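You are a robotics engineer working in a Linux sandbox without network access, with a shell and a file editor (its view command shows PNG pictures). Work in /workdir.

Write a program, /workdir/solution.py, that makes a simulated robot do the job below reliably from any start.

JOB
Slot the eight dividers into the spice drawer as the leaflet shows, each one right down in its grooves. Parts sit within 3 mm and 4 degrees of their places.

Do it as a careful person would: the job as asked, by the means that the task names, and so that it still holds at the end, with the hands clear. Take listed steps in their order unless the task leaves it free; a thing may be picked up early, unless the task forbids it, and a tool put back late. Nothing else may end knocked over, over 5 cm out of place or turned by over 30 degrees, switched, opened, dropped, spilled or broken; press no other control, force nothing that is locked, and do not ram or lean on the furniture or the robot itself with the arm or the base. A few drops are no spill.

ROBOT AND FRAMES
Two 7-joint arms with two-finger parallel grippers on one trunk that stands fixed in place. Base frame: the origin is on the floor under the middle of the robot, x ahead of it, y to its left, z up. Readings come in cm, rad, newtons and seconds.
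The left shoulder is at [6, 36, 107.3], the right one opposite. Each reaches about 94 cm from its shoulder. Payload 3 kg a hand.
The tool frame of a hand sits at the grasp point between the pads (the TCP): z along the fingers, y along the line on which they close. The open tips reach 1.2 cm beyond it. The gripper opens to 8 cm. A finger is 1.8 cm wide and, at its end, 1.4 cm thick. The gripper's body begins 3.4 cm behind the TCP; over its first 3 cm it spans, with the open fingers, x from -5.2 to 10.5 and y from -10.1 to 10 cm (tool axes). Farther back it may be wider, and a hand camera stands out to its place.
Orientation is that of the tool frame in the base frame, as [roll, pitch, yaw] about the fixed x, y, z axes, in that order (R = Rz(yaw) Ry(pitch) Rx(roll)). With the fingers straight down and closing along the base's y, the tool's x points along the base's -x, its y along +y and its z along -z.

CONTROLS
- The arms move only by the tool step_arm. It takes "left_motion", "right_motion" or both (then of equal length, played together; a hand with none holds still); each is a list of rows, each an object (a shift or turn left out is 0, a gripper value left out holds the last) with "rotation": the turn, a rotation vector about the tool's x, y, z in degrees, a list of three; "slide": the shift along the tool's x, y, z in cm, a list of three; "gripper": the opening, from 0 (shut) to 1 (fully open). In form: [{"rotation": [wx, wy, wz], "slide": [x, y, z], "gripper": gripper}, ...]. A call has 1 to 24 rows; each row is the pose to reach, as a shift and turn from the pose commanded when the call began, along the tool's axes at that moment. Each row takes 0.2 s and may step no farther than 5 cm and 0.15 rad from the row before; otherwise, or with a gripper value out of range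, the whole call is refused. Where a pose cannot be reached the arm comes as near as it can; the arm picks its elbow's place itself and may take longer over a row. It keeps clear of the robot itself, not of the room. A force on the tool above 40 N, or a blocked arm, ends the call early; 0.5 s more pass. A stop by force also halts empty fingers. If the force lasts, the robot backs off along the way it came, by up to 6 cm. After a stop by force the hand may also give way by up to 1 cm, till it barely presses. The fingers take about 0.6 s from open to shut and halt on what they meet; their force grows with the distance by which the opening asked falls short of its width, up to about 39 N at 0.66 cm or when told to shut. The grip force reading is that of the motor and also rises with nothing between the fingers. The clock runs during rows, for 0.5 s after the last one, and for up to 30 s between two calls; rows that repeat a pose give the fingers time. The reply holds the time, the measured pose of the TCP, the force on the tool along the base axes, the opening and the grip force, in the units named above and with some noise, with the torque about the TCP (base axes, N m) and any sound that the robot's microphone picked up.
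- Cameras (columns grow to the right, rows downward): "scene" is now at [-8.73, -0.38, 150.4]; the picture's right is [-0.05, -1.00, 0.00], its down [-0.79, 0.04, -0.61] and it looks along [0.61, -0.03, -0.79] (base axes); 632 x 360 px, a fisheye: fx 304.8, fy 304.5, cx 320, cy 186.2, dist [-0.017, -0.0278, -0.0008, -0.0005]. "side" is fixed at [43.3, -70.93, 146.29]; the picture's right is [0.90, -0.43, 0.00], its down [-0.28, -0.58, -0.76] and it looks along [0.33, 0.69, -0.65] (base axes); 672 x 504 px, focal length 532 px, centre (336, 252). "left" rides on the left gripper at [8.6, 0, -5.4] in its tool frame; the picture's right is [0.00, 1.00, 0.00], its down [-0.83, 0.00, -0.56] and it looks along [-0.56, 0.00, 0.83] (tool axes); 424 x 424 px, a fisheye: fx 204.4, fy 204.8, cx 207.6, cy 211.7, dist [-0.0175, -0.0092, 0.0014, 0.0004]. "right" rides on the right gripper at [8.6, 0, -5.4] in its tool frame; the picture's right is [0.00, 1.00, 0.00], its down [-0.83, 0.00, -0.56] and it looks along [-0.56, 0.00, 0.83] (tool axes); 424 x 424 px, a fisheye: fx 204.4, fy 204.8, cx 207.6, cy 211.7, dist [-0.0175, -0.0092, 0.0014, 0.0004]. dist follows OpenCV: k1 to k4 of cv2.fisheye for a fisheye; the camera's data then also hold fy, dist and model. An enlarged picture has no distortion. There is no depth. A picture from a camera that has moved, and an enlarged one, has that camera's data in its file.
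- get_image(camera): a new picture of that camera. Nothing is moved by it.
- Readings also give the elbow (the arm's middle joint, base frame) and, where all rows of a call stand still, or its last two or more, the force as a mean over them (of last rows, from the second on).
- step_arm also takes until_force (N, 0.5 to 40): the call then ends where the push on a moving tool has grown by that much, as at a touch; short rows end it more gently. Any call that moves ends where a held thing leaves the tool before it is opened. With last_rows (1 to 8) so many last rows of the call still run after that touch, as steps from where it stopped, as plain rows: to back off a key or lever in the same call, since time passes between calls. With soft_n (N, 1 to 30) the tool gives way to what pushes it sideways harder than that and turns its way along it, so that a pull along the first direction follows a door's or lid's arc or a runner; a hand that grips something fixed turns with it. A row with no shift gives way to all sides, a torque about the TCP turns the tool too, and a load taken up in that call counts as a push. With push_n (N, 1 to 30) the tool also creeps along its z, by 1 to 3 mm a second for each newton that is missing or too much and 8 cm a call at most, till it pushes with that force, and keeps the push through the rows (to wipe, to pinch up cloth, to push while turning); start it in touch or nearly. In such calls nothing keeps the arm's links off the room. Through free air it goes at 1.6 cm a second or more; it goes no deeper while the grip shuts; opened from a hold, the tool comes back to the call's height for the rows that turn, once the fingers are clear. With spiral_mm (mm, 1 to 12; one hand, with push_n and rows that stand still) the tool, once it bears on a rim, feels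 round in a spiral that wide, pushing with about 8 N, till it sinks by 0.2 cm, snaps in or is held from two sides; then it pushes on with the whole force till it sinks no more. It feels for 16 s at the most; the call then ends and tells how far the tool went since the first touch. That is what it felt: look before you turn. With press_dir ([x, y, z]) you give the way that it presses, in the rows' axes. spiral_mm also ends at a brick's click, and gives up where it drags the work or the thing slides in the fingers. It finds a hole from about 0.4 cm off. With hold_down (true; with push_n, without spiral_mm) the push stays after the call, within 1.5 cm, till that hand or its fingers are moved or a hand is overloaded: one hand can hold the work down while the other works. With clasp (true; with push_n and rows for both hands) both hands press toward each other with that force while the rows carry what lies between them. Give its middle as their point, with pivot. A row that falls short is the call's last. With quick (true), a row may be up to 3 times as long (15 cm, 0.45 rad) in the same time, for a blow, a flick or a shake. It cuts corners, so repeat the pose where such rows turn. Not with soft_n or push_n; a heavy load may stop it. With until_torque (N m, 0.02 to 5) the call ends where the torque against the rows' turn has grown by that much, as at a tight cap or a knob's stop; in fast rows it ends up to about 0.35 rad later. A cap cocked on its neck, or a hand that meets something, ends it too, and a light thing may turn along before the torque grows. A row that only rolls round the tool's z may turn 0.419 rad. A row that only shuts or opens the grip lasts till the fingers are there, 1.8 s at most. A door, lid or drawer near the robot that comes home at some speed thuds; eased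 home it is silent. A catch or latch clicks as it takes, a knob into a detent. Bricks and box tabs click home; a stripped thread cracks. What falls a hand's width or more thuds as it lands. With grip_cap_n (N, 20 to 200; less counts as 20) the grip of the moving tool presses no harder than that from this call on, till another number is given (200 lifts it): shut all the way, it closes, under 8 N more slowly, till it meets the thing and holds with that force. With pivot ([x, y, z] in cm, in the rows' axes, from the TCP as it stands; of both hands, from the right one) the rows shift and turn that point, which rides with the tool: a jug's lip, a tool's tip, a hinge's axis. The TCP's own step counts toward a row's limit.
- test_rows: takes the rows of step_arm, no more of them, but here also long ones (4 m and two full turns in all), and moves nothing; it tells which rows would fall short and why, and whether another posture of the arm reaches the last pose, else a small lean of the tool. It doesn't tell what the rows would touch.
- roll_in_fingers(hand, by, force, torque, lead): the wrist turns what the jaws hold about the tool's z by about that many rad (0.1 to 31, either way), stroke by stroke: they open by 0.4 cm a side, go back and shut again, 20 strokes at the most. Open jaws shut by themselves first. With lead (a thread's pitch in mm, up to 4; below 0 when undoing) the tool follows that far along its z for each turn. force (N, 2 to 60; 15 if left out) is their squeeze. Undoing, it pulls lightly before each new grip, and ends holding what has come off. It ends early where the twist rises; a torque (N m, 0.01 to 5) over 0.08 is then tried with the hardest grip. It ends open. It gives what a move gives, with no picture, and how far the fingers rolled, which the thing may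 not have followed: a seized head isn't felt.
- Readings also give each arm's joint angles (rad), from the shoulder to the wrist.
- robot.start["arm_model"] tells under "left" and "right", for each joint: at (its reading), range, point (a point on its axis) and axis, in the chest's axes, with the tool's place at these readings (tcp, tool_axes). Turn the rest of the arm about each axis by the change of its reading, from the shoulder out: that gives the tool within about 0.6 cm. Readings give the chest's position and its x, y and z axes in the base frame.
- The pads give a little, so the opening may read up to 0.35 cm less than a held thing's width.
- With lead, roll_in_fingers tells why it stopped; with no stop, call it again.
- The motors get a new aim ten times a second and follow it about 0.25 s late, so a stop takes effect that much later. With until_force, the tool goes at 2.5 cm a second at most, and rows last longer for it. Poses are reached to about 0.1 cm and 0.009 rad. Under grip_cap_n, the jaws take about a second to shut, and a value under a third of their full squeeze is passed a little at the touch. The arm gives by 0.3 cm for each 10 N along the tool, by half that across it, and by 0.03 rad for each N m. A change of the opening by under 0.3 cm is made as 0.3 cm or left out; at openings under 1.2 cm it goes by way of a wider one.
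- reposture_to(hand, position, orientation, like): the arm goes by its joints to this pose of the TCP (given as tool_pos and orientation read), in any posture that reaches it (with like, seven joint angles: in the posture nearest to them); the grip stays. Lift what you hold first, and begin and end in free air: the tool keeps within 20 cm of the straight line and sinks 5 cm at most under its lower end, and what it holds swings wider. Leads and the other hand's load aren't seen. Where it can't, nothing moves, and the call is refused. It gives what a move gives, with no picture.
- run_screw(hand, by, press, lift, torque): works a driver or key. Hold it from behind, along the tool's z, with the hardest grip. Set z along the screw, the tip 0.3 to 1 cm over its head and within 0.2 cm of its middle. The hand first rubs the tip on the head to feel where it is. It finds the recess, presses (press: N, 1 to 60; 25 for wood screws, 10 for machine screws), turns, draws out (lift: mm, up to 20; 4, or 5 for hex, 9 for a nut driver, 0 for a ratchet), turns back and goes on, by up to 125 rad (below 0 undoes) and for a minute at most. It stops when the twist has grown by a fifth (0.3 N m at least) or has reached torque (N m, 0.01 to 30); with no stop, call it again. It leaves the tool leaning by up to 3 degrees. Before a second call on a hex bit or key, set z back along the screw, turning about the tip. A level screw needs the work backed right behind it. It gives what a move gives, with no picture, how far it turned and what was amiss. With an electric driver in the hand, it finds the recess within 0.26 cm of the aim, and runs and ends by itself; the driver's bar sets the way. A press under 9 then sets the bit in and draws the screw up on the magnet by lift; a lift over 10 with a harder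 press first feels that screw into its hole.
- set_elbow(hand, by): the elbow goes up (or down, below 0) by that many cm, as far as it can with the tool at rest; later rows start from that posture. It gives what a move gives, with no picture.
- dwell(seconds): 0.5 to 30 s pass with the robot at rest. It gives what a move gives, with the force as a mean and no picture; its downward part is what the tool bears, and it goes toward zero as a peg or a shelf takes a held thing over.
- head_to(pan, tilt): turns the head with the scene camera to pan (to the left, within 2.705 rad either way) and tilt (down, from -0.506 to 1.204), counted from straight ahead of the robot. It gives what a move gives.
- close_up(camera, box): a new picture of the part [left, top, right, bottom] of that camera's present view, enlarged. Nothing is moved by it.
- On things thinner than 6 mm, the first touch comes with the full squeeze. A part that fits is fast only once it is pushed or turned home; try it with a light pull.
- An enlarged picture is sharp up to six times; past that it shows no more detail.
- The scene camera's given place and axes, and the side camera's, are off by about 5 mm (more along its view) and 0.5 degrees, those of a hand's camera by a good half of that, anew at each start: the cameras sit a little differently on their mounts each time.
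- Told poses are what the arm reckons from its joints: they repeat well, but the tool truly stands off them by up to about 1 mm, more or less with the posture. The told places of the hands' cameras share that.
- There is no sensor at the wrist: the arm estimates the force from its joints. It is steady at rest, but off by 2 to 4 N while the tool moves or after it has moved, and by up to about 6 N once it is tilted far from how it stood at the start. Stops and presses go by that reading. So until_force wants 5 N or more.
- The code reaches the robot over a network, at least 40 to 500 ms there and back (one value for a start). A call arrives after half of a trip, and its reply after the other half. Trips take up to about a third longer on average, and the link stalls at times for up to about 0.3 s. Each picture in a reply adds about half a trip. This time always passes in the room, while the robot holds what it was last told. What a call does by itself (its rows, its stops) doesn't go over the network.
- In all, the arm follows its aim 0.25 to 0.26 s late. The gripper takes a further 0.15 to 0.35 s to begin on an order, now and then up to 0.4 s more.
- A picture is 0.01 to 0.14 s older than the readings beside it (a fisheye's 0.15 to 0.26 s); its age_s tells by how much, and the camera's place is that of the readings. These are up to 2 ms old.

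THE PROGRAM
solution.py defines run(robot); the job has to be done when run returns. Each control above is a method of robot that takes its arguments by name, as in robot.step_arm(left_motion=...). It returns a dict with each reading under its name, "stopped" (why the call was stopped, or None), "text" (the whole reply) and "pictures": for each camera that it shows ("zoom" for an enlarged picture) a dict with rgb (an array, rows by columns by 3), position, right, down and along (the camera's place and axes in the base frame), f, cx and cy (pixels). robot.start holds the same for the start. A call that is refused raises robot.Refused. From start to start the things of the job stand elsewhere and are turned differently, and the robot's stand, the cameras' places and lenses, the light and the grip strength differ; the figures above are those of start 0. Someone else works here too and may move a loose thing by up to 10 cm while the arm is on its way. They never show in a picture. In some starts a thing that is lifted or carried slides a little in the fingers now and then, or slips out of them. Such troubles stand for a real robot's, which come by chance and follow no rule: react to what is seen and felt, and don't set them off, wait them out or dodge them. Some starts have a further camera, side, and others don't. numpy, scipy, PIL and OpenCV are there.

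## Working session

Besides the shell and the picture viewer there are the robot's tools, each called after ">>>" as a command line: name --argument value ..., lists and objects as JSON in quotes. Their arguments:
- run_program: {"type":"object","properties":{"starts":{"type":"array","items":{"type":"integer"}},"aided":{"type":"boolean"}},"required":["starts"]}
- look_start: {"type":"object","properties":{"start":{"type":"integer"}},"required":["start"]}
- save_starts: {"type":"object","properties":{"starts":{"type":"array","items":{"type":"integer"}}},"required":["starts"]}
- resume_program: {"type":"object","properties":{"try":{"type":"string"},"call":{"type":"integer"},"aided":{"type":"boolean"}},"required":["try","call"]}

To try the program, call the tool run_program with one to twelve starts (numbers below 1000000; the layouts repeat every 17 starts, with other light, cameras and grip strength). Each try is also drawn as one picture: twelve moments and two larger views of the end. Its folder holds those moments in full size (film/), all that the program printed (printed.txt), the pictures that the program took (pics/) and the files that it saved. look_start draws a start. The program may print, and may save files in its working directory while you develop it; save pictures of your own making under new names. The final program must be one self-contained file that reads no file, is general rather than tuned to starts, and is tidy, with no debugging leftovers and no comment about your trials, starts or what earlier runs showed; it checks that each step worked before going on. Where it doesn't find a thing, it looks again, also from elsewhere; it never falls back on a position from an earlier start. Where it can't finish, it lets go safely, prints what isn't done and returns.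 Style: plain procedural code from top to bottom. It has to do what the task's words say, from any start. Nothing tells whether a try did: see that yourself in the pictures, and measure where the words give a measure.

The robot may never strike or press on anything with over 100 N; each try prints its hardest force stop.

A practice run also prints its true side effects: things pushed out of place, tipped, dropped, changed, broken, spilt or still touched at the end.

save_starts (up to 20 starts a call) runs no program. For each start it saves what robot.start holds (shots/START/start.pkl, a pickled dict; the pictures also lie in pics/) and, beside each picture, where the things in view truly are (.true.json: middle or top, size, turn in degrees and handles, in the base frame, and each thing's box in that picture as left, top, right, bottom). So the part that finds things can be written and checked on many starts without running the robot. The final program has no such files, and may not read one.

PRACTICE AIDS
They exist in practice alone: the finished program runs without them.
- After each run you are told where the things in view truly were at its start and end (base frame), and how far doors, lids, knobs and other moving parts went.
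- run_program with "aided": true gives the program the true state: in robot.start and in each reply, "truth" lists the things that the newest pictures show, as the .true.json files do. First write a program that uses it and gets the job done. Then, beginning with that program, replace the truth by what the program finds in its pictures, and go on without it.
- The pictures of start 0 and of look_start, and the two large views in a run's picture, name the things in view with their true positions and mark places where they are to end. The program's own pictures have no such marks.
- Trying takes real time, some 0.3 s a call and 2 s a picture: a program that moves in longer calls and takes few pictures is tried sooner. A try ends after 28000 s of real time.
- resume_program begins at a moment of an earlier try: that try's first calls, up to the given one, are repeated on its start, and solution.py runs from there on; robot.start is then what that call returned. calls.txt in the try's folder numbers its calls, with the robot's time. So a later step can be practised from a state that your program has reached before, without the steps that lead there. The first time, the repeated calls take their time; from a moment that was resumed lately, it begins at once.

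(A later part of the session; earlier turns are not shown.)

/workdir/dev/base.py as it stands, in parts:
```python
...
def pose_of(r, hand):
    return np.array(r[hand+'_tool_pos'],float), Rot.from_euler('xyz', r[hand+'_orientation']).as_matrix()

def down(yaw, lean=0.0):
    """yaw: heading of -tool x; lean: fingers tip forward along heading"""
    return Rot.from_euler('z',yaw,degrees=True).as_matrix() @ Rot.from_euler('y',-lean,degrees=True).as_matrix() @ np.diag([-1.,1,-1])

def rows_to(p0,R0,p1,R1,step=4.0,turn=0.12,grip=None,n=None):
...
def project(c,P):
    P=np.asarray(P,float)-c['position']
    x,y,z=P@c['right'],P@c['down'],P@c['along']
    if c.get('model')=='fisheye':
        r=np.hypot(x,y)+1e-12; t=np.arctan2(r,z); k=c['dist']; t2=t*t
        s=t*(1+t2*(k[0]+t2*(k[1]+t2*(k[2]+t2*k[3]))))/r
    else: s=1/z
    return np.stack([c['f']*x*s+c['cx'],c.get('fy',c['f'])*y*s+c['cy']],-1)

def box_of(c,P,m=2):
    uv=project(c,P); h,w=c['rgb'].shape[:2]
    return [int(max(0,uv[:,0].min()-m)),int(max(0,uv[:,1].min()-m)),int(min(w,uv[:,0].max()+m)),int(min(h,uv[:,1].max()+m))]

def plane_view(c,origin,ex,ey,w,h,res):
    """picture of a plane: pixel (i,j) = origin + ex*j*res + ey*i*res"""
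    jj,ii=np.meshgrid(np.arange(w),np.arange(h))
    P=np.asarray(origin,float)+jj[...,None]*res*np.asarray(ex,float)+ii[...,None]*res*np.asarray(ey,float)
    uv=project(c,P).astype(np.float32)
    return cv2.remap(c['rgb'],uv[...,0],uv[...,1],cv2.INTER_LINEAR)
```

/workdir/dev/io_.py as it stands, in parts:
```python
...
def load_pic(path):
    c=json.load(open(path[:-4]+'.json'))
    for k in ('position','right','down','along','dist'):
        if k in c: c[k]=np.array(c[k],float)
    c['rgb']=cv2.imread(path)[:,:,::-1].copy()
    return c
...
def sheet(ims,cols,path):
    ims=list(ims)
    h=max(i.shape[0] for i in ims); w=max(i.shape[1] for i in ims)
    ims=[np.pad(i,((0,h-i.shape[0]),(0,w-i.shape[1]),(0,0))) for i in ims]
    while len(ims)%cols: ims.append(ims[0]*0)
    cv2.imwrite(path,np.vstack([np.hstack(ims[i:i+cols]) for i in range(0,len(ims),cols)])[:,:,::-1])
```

View /workdir/view/a.png

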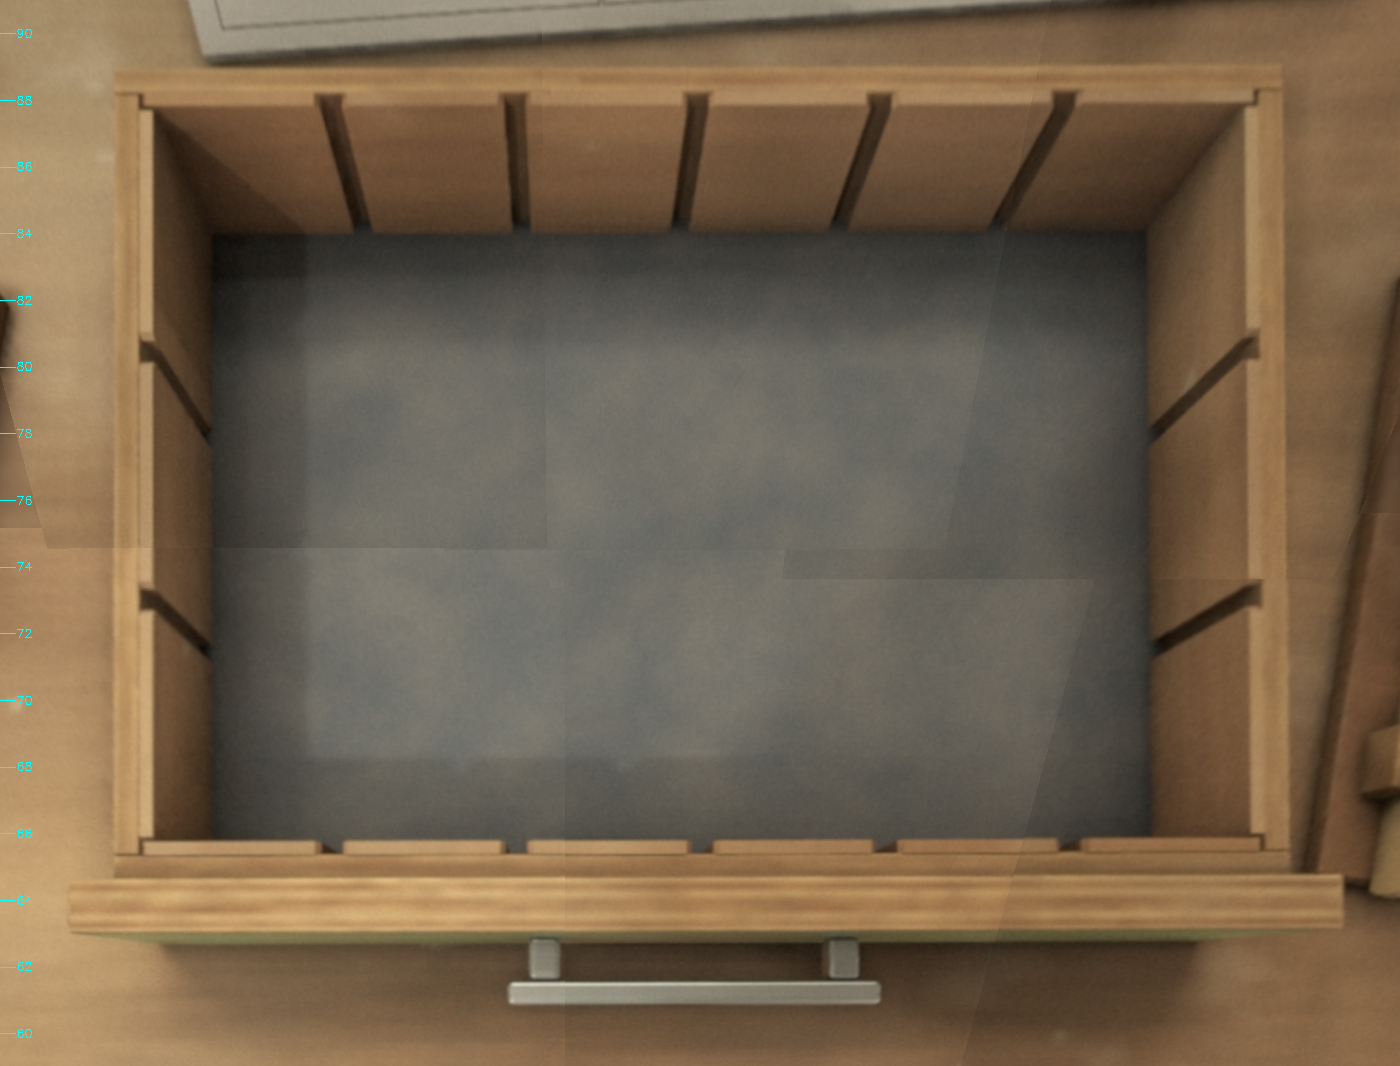

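```bash
cd /workdir; cat > dev/exp.py <<'EOF'
LOG=open('log.txt','w')
def log(*a): print(*a,file=LOG,flush=True)
class Arm:
    def __init__(s,robot): s.robot=robot; s.r=robot.start
    def go(s,h,P,Rn,g=None,step=4.0,**k):
        for _ in range(3):
            p,R=pose_of(s.r,h)
            rows=rows_to(p,R,np.array(P,float),Rn,grip=g,step=step)
            s.r=s.robot.step_arm(**{h+'_motion':rows[:24]},**k)
            log(h,np.round(P,2),s.r[h+'_tool_pos'],s.r[h+'_orientation'],s.r[h+'_force'],s.r[h+'_moment'],s.r[h+'_gripper_width'],s.r[h+'_finger_force'],s.r['stopped'],'q4',s.r[h+'_joint angles'][3])
            if len(rows)<=24: break
    def grip(s,h,g):
        s.r=s.robot.step_arm(**{h+'_motion':[{'gripper':g}]})
        log('grip',s.r[h+'_gripper_width'],s.r[h+'_finger_force'],s.r[h+'_force'],s.r['stopped'])
def Rz(a): return Rot.from_euler('z',a,degrees=True).as_matrix()
EOF
cat dev/base.py dev/exp.py > solution.py; cat >> solution.py <<'EOF'
def run(robot):
    A=Arm(robot); T=robot.start['truth']
    A.go('left',[55,45,105],down(0)); A.go('right',[55,-45,105],down(0))
    robot.head_to(pan=0,tilt=0.62)
    cs=robot.get_image(camera='scene')['pictures']['scene']
    for name,h,L in (('cross divider','right',23.1),('long divider','left',33.9),('short divider','left',9.3)):
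        t=[t for t in T if t['name']==name][-1]; m=np.array(t['centre']); y=t['yaw']
        off={23.1:-2.0,33.9:-2.8,9.3:0}[L]
        G=m+Rz(y)@[off,0,1.6]
        A.go(h,G+[0,0,10],down(y),0.35)
        robot.get_image(camera=h)
        A.go(h,G,down(y),step=2,until_force=8)
        A.grip(h,0)
        A.go(h,G+[0,0,8],down(y),step=2)
        robot.get_image(camera=h)
        robot.close_up(camera=h,box=[110,0,310,200])
        robot.close_up(camera=h,box=[130,190,290,350])
        s=1 if h=='left' else -1
        P=np.array([60,s*8,98.])
        A.go(h,P,down(-90*s))
        for dy in ((-L/4,L/4) if L>10 else (0,)):
            C=P+[0,dy+off*s,0]
            robot.close_up(camera='scene',box=box_of(cs,[C+[0,-max(L/4+2,7),-5],C+[0,max(L/4+2,7),8]]))
        A.go(h,G+[0,0,8],down(y))
        A.go(h,G+[0,0,-.3],down(y),step=1,until_force=6)
        A.grip(h,0.3)
        A.go(h,G+[0,0,10],down(y))
        A.go(h,[55,45*s,105],down(0))
    D=[t for t in T if t['name']=='spice drawer'][0]
    G=np.array(D['centre'])+[-10.6,8,2]
    A.go('left',G+[0,0,8],down(-90),0.7)
    A.go('left',G,down(-90),step=2,until_force=8)
    A.grip('left',0)
    for k in range(1,5): A.go('left',G+[-2*k,0,0],down(-90),step=1)
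    for k in range(1,3): A.go('left',G+[-8,-2*k,0],down(-90),step=1)
    A.grip('left',0.7)
    A.go('left',G+[-8,-4,15],down(-90))
    A.go('left',[55,45,105],down(0))
    robot.get_image(camera='scene')
EOF
```

```text
(no output)
```

>>> run_program --starts '[3]' --aided true

```text
start 3: the program ran to its end; ended at 104 s after 64 calls; force stops 0; side effects: none; picture: runs/007_start3/film.png
truly, at the start (base frame, cm): spice drawer middle [75.1, 6.3, 77.4], turned -90.0 degrees; long divider middle [78.2, 47.9, 77.4], turned -11.0 degrees; long divider middle [76.5, 39.1, 77.4], turned -11.0 degrees; cross divider middle [75.9, -20.1, 77.4], turned -10.0 degrees; cross divider middle [75.2, -24.6, 77.4], turned -10.0 degrees; cross divider middle [74.4, -29.0, 77.4], turned -10.0 degrees; cross divider middle [73.7, -33.4, 77.4], turned -10.0 degrees; short divider middle [77.4, 43.5, 77.4], turned -11.0 degrees; short divider middle [75.7, 34.7, 77.4], turned -11.0 degrees; strip stand middle [74.8, -26.8, 75.2], turned -100.0 degrees
truly, at the end (base frame, cm): spice drawer middle [67.4, 2.4, 77.4], turned -89.0 degrees; long divider middle [78.2, 47.9, 77.4], turned -11.0 degrees; long divider middle [76.4, 39.1, 77.4], turned -11.0 degrees; cross divider middle [75.9, -20.1, 77.4], turned -10.0 degrees; cross divider middle [75.2, -24.5, 77.4], turned -10.0 degrees; cross divider middle [74.4, -29.0, 77.4], turned -10.0 degrees; cross divider middle [73.6, -33.4, 77.4], turned -10.0 degrees; short divider middle [77.4, 43.5, 77.4], turned -11.0 degrees; short divider middle [75.8, 34.6, 77.4], turned -11.0 degrees; strip stand middle [77.0, 41.3, 75.2], turned -101.0 degrees; strip stand middle [74.8, -26.8, 75.2],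 turned -100.0 degrees
```

```bash
cd /workdir; ls runs/007_start3; tail -13 runs/007_start3/log.txt; head -12 runs/007_start3/log.txt | tail -9; python3 -c "
import sys; sys.path.insert(0,'dev')
from base import *; from io_ import *
fs=sorted(glob.glob('runs/007_start3/pics/*.png'))[5:]
print([f[-12:] for f in fs])
ims=[load_pic(f)['rgb'] for f in fs]
sheet([i for i in ims if i.shape[0]==424],4,'view/a.png')
sheet([i[150:550] for i in ims if i.shape[0]==632],3,'view/b.png')
"
```

```text
calls.txt
film
film.png
log.txt
pics
printed.txt
solution.py
left [ 55  45 105] [55.02, 44.85, 105.03] [3.14, 0.002, -3.141] [0.4, -0.5, 0.7] [-0.04, -0.15, 0.01] 2.37 0.0 None q4 2.271
left [64.5 14.3 87.4] [64.48, 14.46, 87.38] [-3.138, -0.004, 1.572] [-0.5, -0.5, 1.5] [-0.1, -0.36, 0.18] 5.57 0.0 None q4 1.918
left [64.5 14.3 79.4] [64.49, 14.28, 79.37] [-3.138, 0.005, 1.573] [-1.4, 0.1, -0.3] [0.05, -0.45, 0.1] 5.57 0.0 None q4 1.89
grip 2.81 31.2 [-4.4, 0.7, 0.6] None
left [62.5 14.3 79.4] [62.67, 14.38, 79.33] [3.142, -0.003, 1.585] [1.5, 2.0, 0.9] [-0.21, -0.56, 0.67] 2.81 31.0 None q4 1.962
left [60.5 14.3 79.4] [60.42, 14.37, 79.33] [-3.139, 0.0, 1.574] [3.2, 1.3, 0.7] [0.37, -0.17, 0.96] 2.83 31.2 None q4 2.044
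left [58.5 14.3 79.4] [58.43, 14.31, 79.39] [3.141, -0.002, 1.566] [1.6, 2.1, -0.4] [0.21, -0.03, 0.63] 2.83 30.8 None q4 2.114
left [56.5 14.3 79.4] [56.61, 14.27, 79.4] [-3.141, -0.001, 1.572] [2.4, 0.9, -1.3] [0.05, -0.16, 0.63] 2.83 31.0 None q4 2.175
left [56.5 12.3 79.4] [56.34, 12.37, 79.38] [-3.142, 0.0, 1.567] [-0.9, 2.2, 0.9] [0.17, -0.08, 0.44] 2.85 30.8 None q4 2.155
left [56.5 10.3 79.4] [56.53, 10.25, 79.43] [-3.142, 0.0, 1.567] [-0.7, 1.9, -1.6] [-0.02, 0.22, 0.61] 2.85 30.8 None q4 2.115
grip 5.63 0.1 [0.4, 0.9, 0.6] None
left [56.5 10.3 94.4] [56.47, 10.23, 94.38] [3.14, 0.002, 1.574] [-0.2, 0.9, -0.2] [-0.28, -0.32, 0.04] 5.63 0.0 None q4 2.135
left [ 55  45 105] [55.04, 45.05, 105.01] [-3.138, 0.003, -3.141] [-1.1, 0.3, 0.5] [-0.04, -0.3, 0.12] 5.63 0.1 None q4 2.271
right [ 71.73 -33.05  79.  ] [71.77, -33.06, 78.98] [-3.138, 0.002, 2.965] [-0.2, 1.6, 0.4] [-0.29, -0.25, -0.02] 2.76 0.2 None q4 1.759
grip 0.6 31.4 [-0.2, 1.4, 0.5] None
right [ 71.73 -33.05  87.  ] [71.7, -33.07, 87.07] [3.136, 0.0, 2.965] [1.4, 2.0, -0.9] [-0.32, -0.08, -0.09] 0.6 30.8 None q4 1.789
right [60. -8. 98.] [59.9, -8.01, 97.89] [-3.14, -0.002, -1.571] [2.3, 1.2, -1.3] [-0.1, -0.02, -0.08] 0.6 30.8 None q4 1.953
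right [ 71.73 -33.05  87.  ] [71.88, -33.02, 87.09] [-3.139, 0.001, 2.971] [0.5, 2.9, 0.1] [-0.28, -0.09, -0.02] 0.6 30.9 None q4 1.78
right [ 71.73 -33.05  78.7 ] [71.76, -33.02, 78.94] [3.138, 0.0, 2.967] [0.5, 0.7, 1.3] [-0.21, -0.12, -0.03] 0.6 30.9 stopped in row 9 (right hand): the force on the tool changed by as much as was asked; the commanded pose now lies on the row's line, as far along as the tool got q4 1.763
grip 2.39 0.0 [-0.2, 1.1, 1.0] None
right [ 71.73 -33.05  89.  ] [71.71, -33.06, 89.0] [-3.136, -0.004, 2.967] [0.4, 1.1, 0.1] [-0.11, 0.2, -0.07] 2.39 0.0 None q4 1.78
right [ 55 -45 105] [55.13, -44.98, 104.89] [3.136, 0.007, 3.14] [0.6, 1.6, -0.3] [-0.25, -0.11, 0.05] 2.39 0.1 None q4 2.271
['07_right.png', '12_right.png', '013_zoom.png', '014_zoom.png', '017_zoom.png', '018_zoom.png', '027_left.png', '032_left.png', '033_zoom.png', '034_zoom.png', '036_zoom.png', '037_zoom.png', '047_left.png', '052_left.png', '053_zoom.png', '054_zoom.png', '056_zoom.png', '80_scene.png']
```

View /workdir/view/a.png

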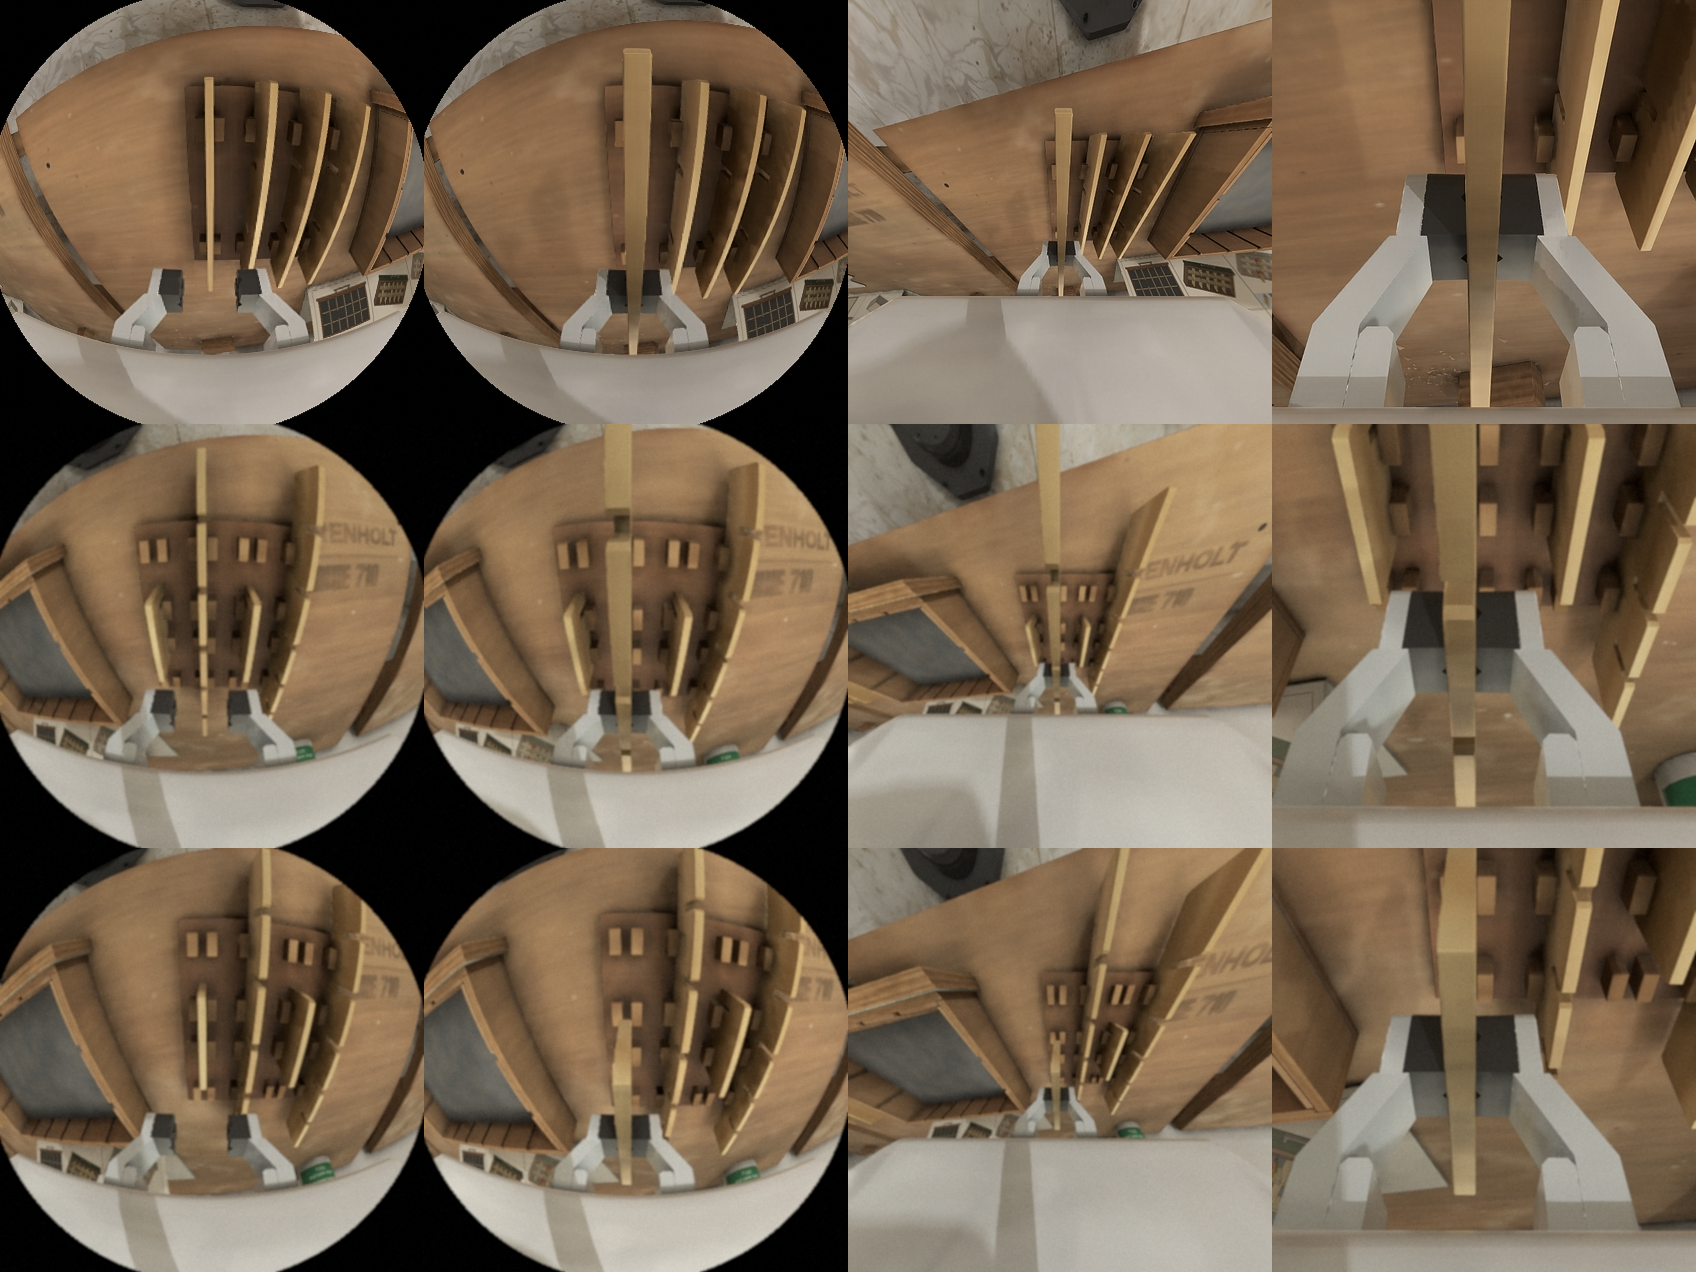

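View /workdir/view/b.png

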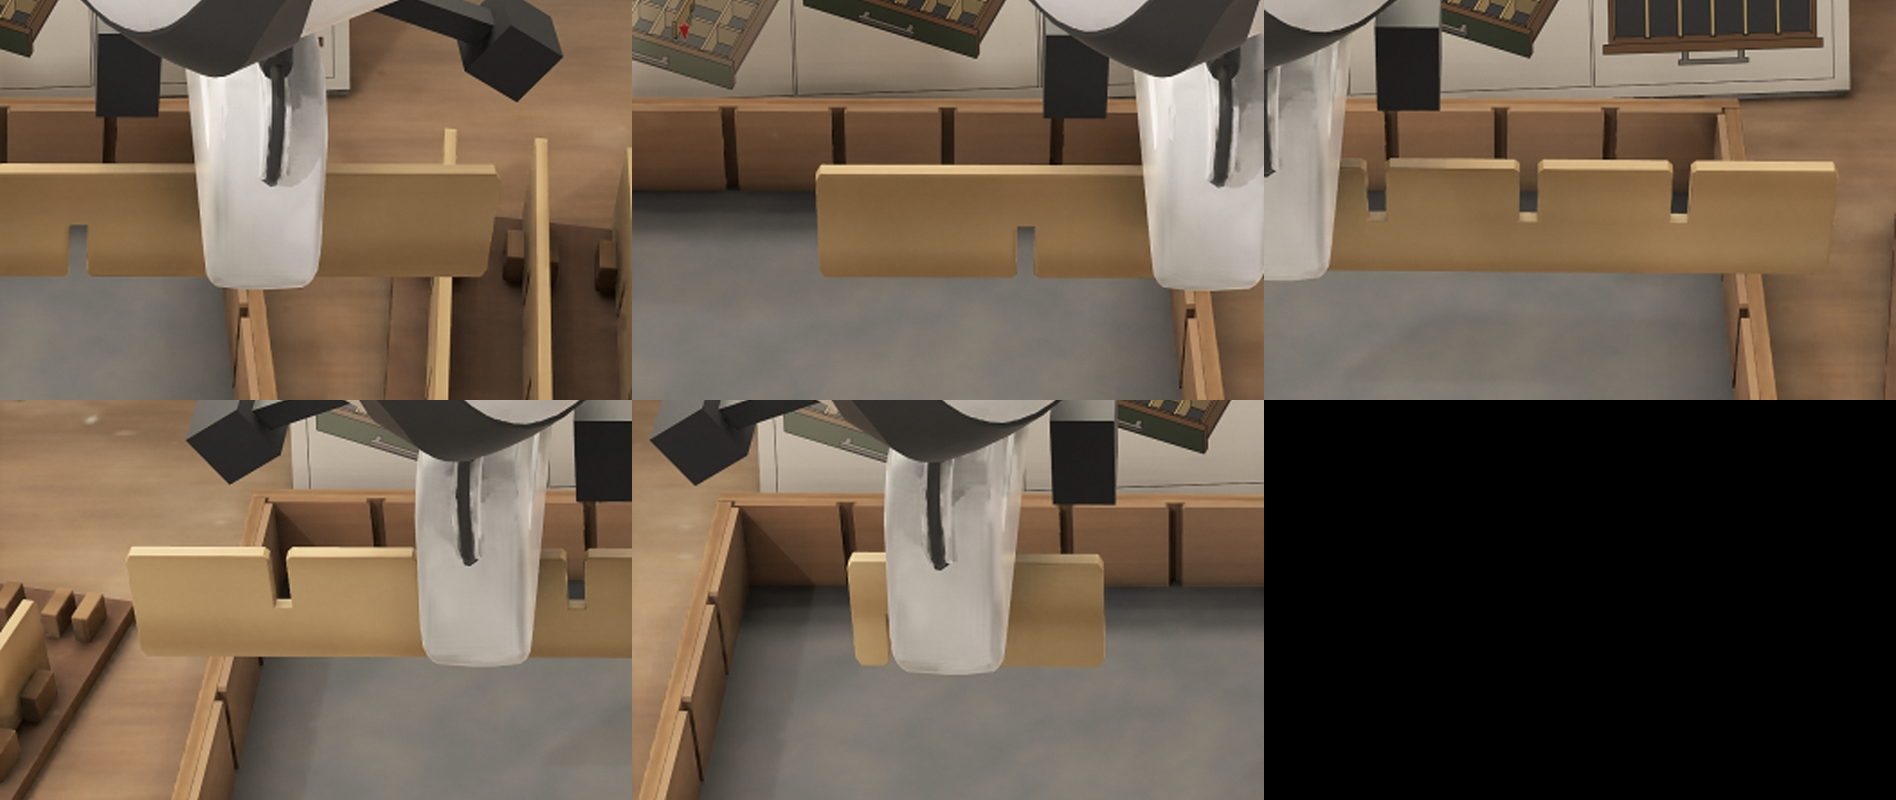

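```bash
cd /workdir
python3 -c "
import sys; sys.path.insert(0,'dev')
from base import *; from io_ import *
c=load_pic('runs/007_start3/pics/018_zoom.png'); res=0.02
a=plane_view(c,[59.7,4,101],[0,-1,0],[0,0,-1],750,450,res)
c=load_pic('runs/007_start3/pics/036_zoom.png')
b=plane_view(c,[59.7,2,101],[0,-1,0],[0,0,-1],750,450,res)
c=load_pic('runs/007_start3/pics/047_left.png')
Rz=Rot.from_euler('z',-11,degrees=True).as_matrix()
o=np.array([77.0,41.3,76.5])
d=plane_view(c,o+Rz@[13,11,0],Rz@[0,-1,0],Rz@[-1,0,0],750,866,0.03)
c=load_pic('runs/007_start3/pics/007_right.png')
Rz=Rot.from_euler('z',-10,degrees=True).as_matrix()
o=np.array([74.8,-26.8,76.5])
e=plane_view(c,o+Rz@[13,11,0],Rz@[0,-1,0],Rz@[-1,0,0],750,866,0.03)
cv2.imwrite('view/a.png',np.vstack([np.hstack([a,b]),np.hstack([d,e])])[:,:,::-1])
"
```

```text
(no output)
```

View /workdir/view/a.png

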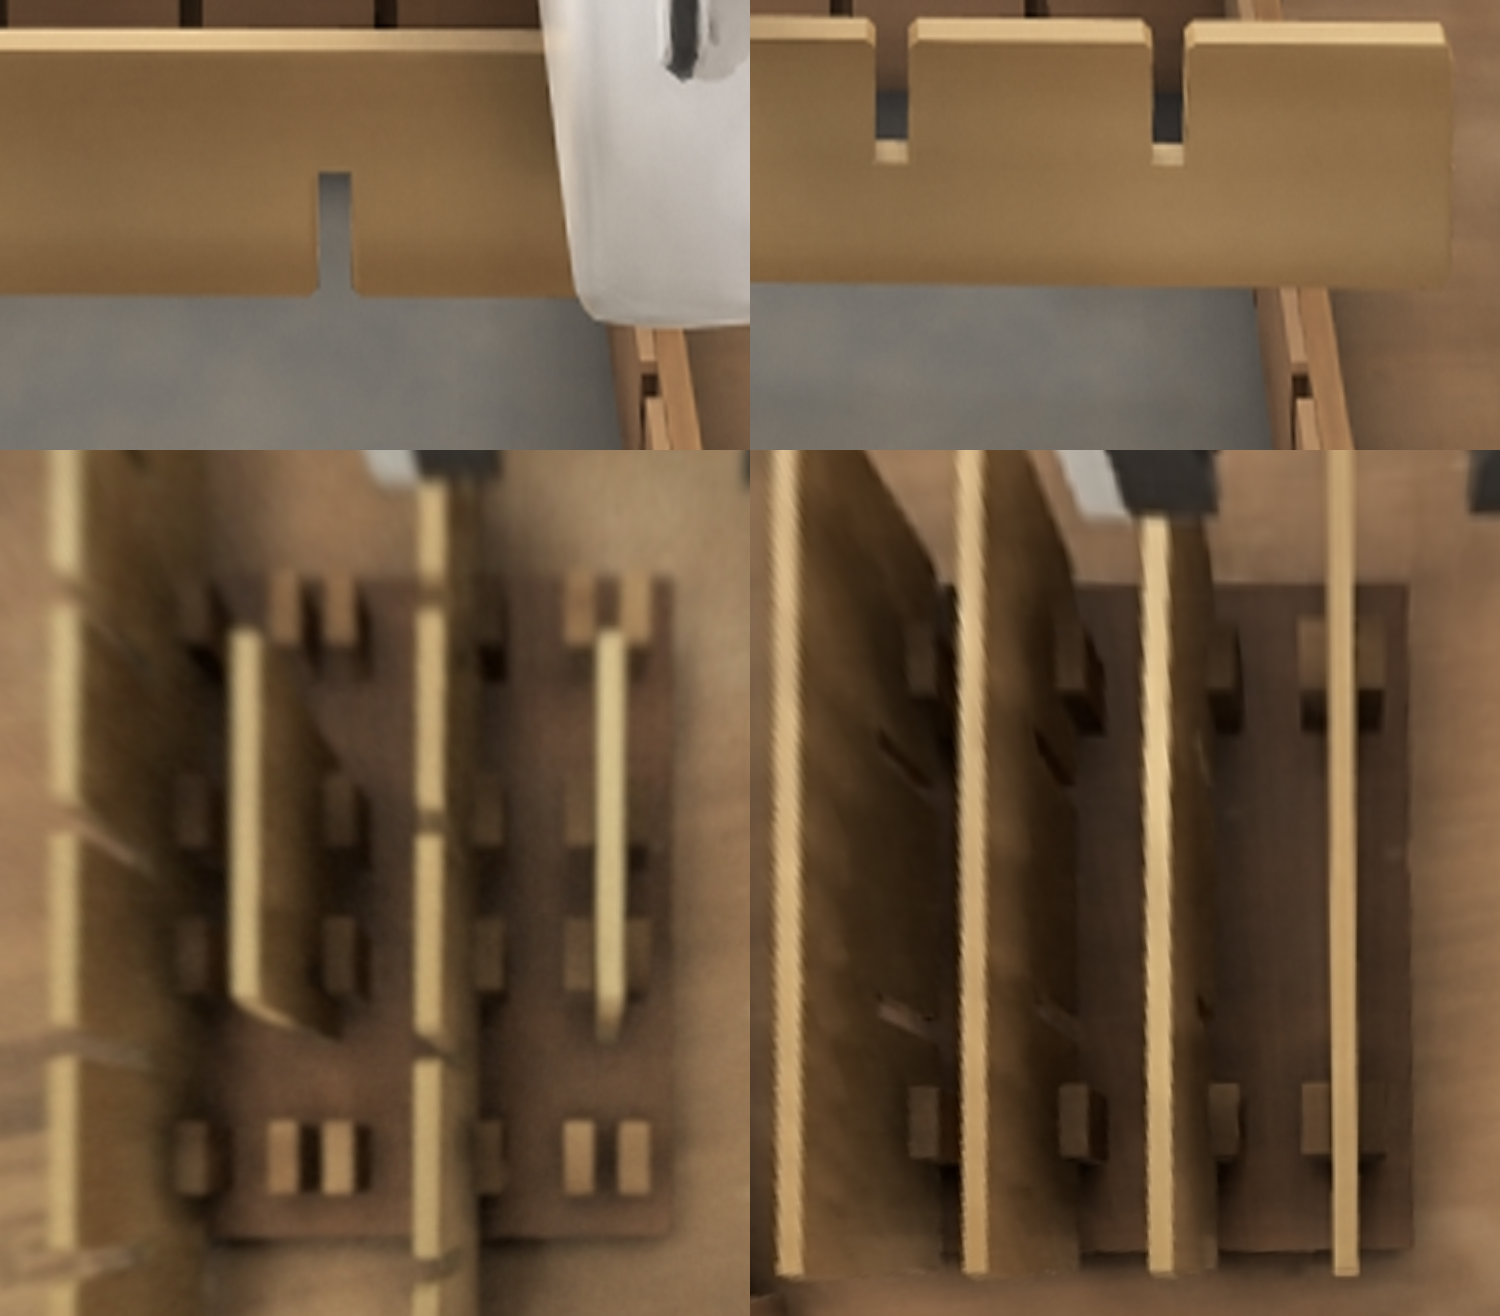

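```bash
cd /workdir; cat > dev/core0.py <<'EOF'
import numpy as np, cv2
from scipy.spatial.transform import Rotation
from scipy.ndimage import gaussian_filter1d
from base import project
TABLE=74.0
def frame(xyz=(0,0,0), yaw=0.0, pitch=0.0, roll=0.0):
    T=np.eye(4); T[:3,:3]=Rotation.from_euler('xyz',[roll,pitch,yaw],degrees=True).as_matrix(); T[:3,3]=xyz; return T
def nudge(d):
    T=np.eye(4); T[:3,:3]=Rotation.from_rotvec(d[3:]).as_matrix(); T[:3,3]=d[:3]; return T
def carry(T,P): return np.asarray(P,float)@T[:3,:3].T+T[:3,3]
inv=np.linalg.inv
WOOD,FELT,GREEN,BAMBOO,DARK,STEEL,HAND,DESK=range(8)
def board(axis,span,along,height,stuff,cut=(0,0,0,0)):
    """upright board running along axis 0 or 1; cut: chamfers (low-start, low-end, high-end, high-start)"""
    (a,b),(lo,hi)=sorted(along),height
    ring=[(a,lo+cut[0]),(a+cut[0],lo),(b-cut[1],lo),(b,lo+cut[1]),(b,hi-cut[2]),(b-cut[2],hi),(a+cut[3],hi),(a,hi-cut[3])]
    ring=np.array([p for p,q in zip(ring,ring[1:]+ring[:1]) if p!=q])
    s0,s1=sorted(span)
    order=[0,1,2] if axis==0 else [1,0,2]
    near,far=(np.insert(ring,1,s,axis=1)[:,order] for s in (s0,s1))
    step=np.roll(ring,-1,0)-ring
    out=np.stack([step[:,1],np.zeros(len(ring)),-step[:,0]],1)/np.linalg.norm(step,axis=1)[:,None]
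    normals=np.vstack([out,[[0,-1,0],[0,1,0]]])[:,order]
    planes=np.column_stack([normals,np.append((normals[:-2]*near).sum(1),[-s0,s1])])
    edges=np.concatenate([np.stack(e,1) for e in ((near,np.roll(near,-1,0)),(far,np.roll(far,-1,0)),(near,far))])
    return dict(planes=np.resize(planes,(10,4)),edges=edges,stuff=stuff)
def shape(boards):
    return dict(planes=np.array([b['planes'] for b in boards],np.float32),stuff=np.array([b['stuff'] for b in boards]),
                edges=np.concatenate([b['edges'] for b in boards]))
G=dict(W=17.0,D=11.6,wall=0.8,lin=0.5,rim=5.6,lt=5.5,floor=0.6,gw=0.35,ch=0.15,pu=5.6,pv=3.8,fw=18.8,ft=1.6,fh=6.8,hz=3.7,
       sw=0.35,sch=0.15,ech=0.15,sd=2.5,ss=3.1)
def drawer_shape(g=G):
    W,D,w,l=g['W'],g['D'],g['wall'],g['lin']
    B=[board(0,(-D,D),(-W,W),(0,g['floor']),FELT),
       board(0,(-D-w-g['ft']+.02,-D-w),(-g['fw'],g['fw']),(0,g['fh']),WOOD),
       board(0,(-D-w-g['ft'],-D-w-g['ft']+.02),(-g['fw'],g['fw']),(0,g['fh']-.02),GREEN),
       board(0,(-16.2,-15.5),(-6,6),(g['hz']-.35,g['hz']+.35),STEEL)]
    for s in (-1,1):
        B.append(board(0,(s*D,s*(D+w)),(-W-w,W+w),(0,g['rim']),WOOD))
        B.append(board(1,(s*W,s*(W+w)),(-D,D),(0,g['rim']),WOOD))
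        for axis,wall,end,gr in ((0,D,W,g['pu']*np.arange(-2,3)),(1,W,D-l,g['pv']*np.array([-1,1]))):
            for a,b in zip([-end,*(gr+g['gw'])],[*(gr-g['gw']),end]):
                B.append(board(axis,(s*wall,s*(wall-l)),(a,b),(g['floor'],g['lt']),WOOD,(0,0,g['ch'],g['ch'])))
    return shape(B)
def divider_shape(kind,g=G):
    L,slots={'long':(33.9,g['pu']*np.arange(-2,3)),'cross':(23.1,g['pv']*np.array([-1,1])),'short':(9.3,np.array([g['ss']]))}[kind]
    B=[]; e,c=g['ech'],g['sch']
    for i,(a,b) in enumerate(zip([-L/2,*(slots+g['sw'])],[*(slots-g['sw']),L/2])):
        first,last=i==0,i==len(slots)
        mouth=(e if first else c,e if last else c); back=(e*first,e*last)
        lo,hi=(back,mouth) if kind=='long' else (mouth,back)
        B.append(board(0,(-.3,.3),(a,b),(-5,0),BAMBOO,(lo[0],lo[1],hi[1],hi[0])))
    for s in slots:
        B.append(board(0,(-.3,.3),(s-g['sw'],s+g['sw']),(-5,-g['sd']) if kind=='long' else (g['sd']-5,0),BAMBOO))
    return shape(B)
def stand_shape(rows):
    B=[board(0,(-11,11),(-8.95,8.95),(0,.9),DARK)]
    for x in (-6.75,-2.25,2.25,6.75):
        for y in rows:
            for s in (-1,1): B.append(board(1,(x+s*.38,x+s*1.28),(y-1.1,y+1.1),(.9,2.5),DARK))
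    return shape(B)
def hand_shape(width):
    B=[board(0,(-10.3,10.3),(-2.6,2.6),(-12,-3.2),HAND)]
    for s in (-1,1):
        B.append(board(0,(s*(width/2),s*(width/2+1.9)),(-1.15,1.15),(-1.2,1.5),HAND))
        B.append(board(0,(s*(width/2+.5),s*(width/2+3.1)),(-1.3,1.3),(-3.3,-.3),HAND))
    return shape(B)
def cast(bodies,eye,dirs):
    n=len(dirs); depth=np.full(n,np.inf); stuff=np.full(n,DESK); normal=np.tile([0,0,1.],(n,1))
    with np.errstate(divide='ignore',invalid='ignore'):
        depth=np.where(dirs[:,2]<0,(TABLE-eye[2])/dirs[:,2],np.inf)
        for b in bodies:
            T=b['pose']; S=b['shape']; o=carry(inv(T),eye).astype(np.float32); d=(dirs@T[:3,:3]).astype(np.float32)
            pts=S['edges'].reshape(-1,3)
            t0,t1=(pts.min(0)-o)/d,(pts.max(0)-o)/d
            k=np.flatnonzero(np.minimum(t0,t1).max(1)<np.minimum(np.maximum(t0,t1).min(1),depth))
            N=S['planes'][...,:3].transpose(1,0,2)
            den=N@d[k].T; t=(S['planes'][...,3].T-N@o)[...,None]/den
            enter=np.where(den<0,t,-np.inf); t_in=enter.max(0)
            t_in[(t_in>=np.where(den>=0,t,np.inf).min(0))|(t_in<0)]=np.inf
            m=t_in.argmin(0); j=np.arange(len(k)); hit=t_in[m,j]<depth[k]
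            k,m,j=k[hit],m[hit],j[hit]
            depth[k]=t_in[m,j]; stuff[k]=S['stuff'][m]; normal[k]=N[enter[:,m,j].argmax(0),m]@T[:3,:3].T
    return depth,stuff,normal
def unit(v): return v/np.linalg.norm(v,axis=-1,keepdims=True)
def tones(pic):
    if 'tones' not in pic:
        g=np.log(cv2.GaussianBlur(pic['rgb'].astype(np.float32),(0,0),.6)+8)
        pic['tones']=np.dstack([g.mean(2),g[...,0]-g[...,2],g[...,1]-(g[...,0]+g[...,2])/2]).astype(np.float32)
    return pic['tones']
def outline(pic,body,bodies,gap=9.0):
    E=carry(body['pose'],body['shape']['edges']); eye=pic['position']
    length=np.linalg.norm(E[:,1]-E[:,0],axis=1)
    v=E.mean(1)-eye; dist=np.linalg.norm(v,axis=1)
    seen=np.linalg.norm(np.cross(E[:,1]-E[:,0],v),axis=1)/dist**2*pic['f']
    count=np.where(seen>3,np.minimum(np.ceil(seen/gap),4*length+2),0).astype(int)
    e=np.repeat(np.arange(len(E)),count); fr=(np.concatenate([np.arange(c) for c in count])+.5)/count[e]
    P=E[e,0]+fr[:,None]*(E[e,1]-E[e,0])
    uv=project(pic,P); h,w=pic['rgb'].shape[:2]
    k=(uv>3).all(1)&(uv<[w-4,h-4]).all(1)&(unit(P-eye)@pic['along']>(.56 if pic.get('model')=='fisheye' else .2))
    e,fr,P=e[k],fr[k],P[k]
    t=unit(E[e,1]-E[e,0]); m=unit(np.cross(t,P-eye)); r=np.linalg.norm(P-eye,axis=1); px=r/pic['f']
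    sides=[cast(bodies,eye,unit(P+s*m*px[:,None]-eye)) for s in (-.05,.05,-1.5,1.5)]
    (d0,s0,n0),(d1,s1,n1),(d2,s2,n2),(d3,s3,n3)=sides
    k=(np.minimum(abs(d0-r),abs(d1-r))<.05)&(np.minimum(d0,d1)>r-.1)&((s0!=s1)|((n0*n1).sum(1)<.9)|(abs(d0-d1)>1))&(s2!=HAND)&(s3!=HAND)
    k&=((s2!=s3)|((n2*n3).sum(1)<.9)|(abs(d2-d3)>1))
    k[np.setdiff1d(np.arange(len(P)),np.unique(np.round(P,2),axis=0,return_index=True)[1])]=False
    return dict(P=P[k],t=t[k],m=m[k],px=px[k],e=e[k],fr=fr[k],s=np.stack([s2,s3],1)[k],up=np.stack([n2[:,2],n3[:,2]],1)[k],deep=(d3-d2)[k])
def profiles(pic,o,reach):
    s=np.arange(-reach,reach+.1,.5)
    uv=project(pic,o['P']); du=project(pic,o['P']+o['m']*o['px'][:,None])-uv; dv=unit(project(pic,o['P']+o['t']*.01)-uv)
    du=du-dv*(du*dv).sum(1,keepdims=True)
    prof=0
    for a in (-1.5,0,1.5):
        q=((uv+a*dv)[:,None]+s[None,:,None]*du[:,None]).astype(np.float32)
        prof=prof+cv2.remap(tones(pic),q[...,0],q[...,1],cv2.INTER_LINEAR,borderMode=cv2.BORDER_REPLICATE)/3
    return s,prof
def draw(pic,os,scale=2,col=(255,0,255)):
    im=cv2.resize(pic['rgb'],None,fx=scale,fy=scale,interpolation=cv2.INTER_CUBIC)
    for o in os:
        for i,p in enumerate(project(pic,o['P'])):
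            c=col if 'ok' not in o else ((0,255,0) if o['ok'][i] else (255,0,0))
            cv2.circle(im,tuple(((p+.5)*scale*8-4).astype(int)),8,c,-1,cv2.LINE_AA,3)
    return im
CAM=np.eye(4); CAM[:3,:3]=np.array([[0,1,0],[-.8273,0,-.5617],[-.5617,0,.8273]]).T; CAM[:3,3]=[8.6,0,-5.4]
def cam_pose(pic):
    T=np.eye(4); T[:3,:3]=np.column_stack([pic['right'],pic['down'],pic['along']]); T[:3,3]=pic['position']; return T
EOF
cat > dev/t1.py <<'EOF'
import sys,time; sys.path.insert(0,'dev')
from core0 import *; from io_ import *
fs=sorted(glob.glob('runs/006_start3/pics/*.png'))[4:]
cs=[load_pic(f) for f in fs]
D=dict(shape=drawer_shape(),pose=frame([77.0,6.3,74],-90))
ims=[]
for i,w in ((0,8),(3,8),(6,8),(8,8),(10,8),(12,0)):
    c=cs[i]; H=dict(shape=hand_shape(w),pose=cam_pose(c)@inv(CAM))
    t=time.time(); o=outline(c,D,[D,H]); print(len(o['P']),time.time()-t)
    ims.append(draw(c,[o],1.5))
sheet(ims,3,'view/a.png')
EOF
python3 dev/t1.py
```

```text
340 0.014726638793945312
331 0.010288238525390625
203 0.006951093673706055
242 0.012254953384399414
153 0.007766246795654297
337 0.01500248908996582
```

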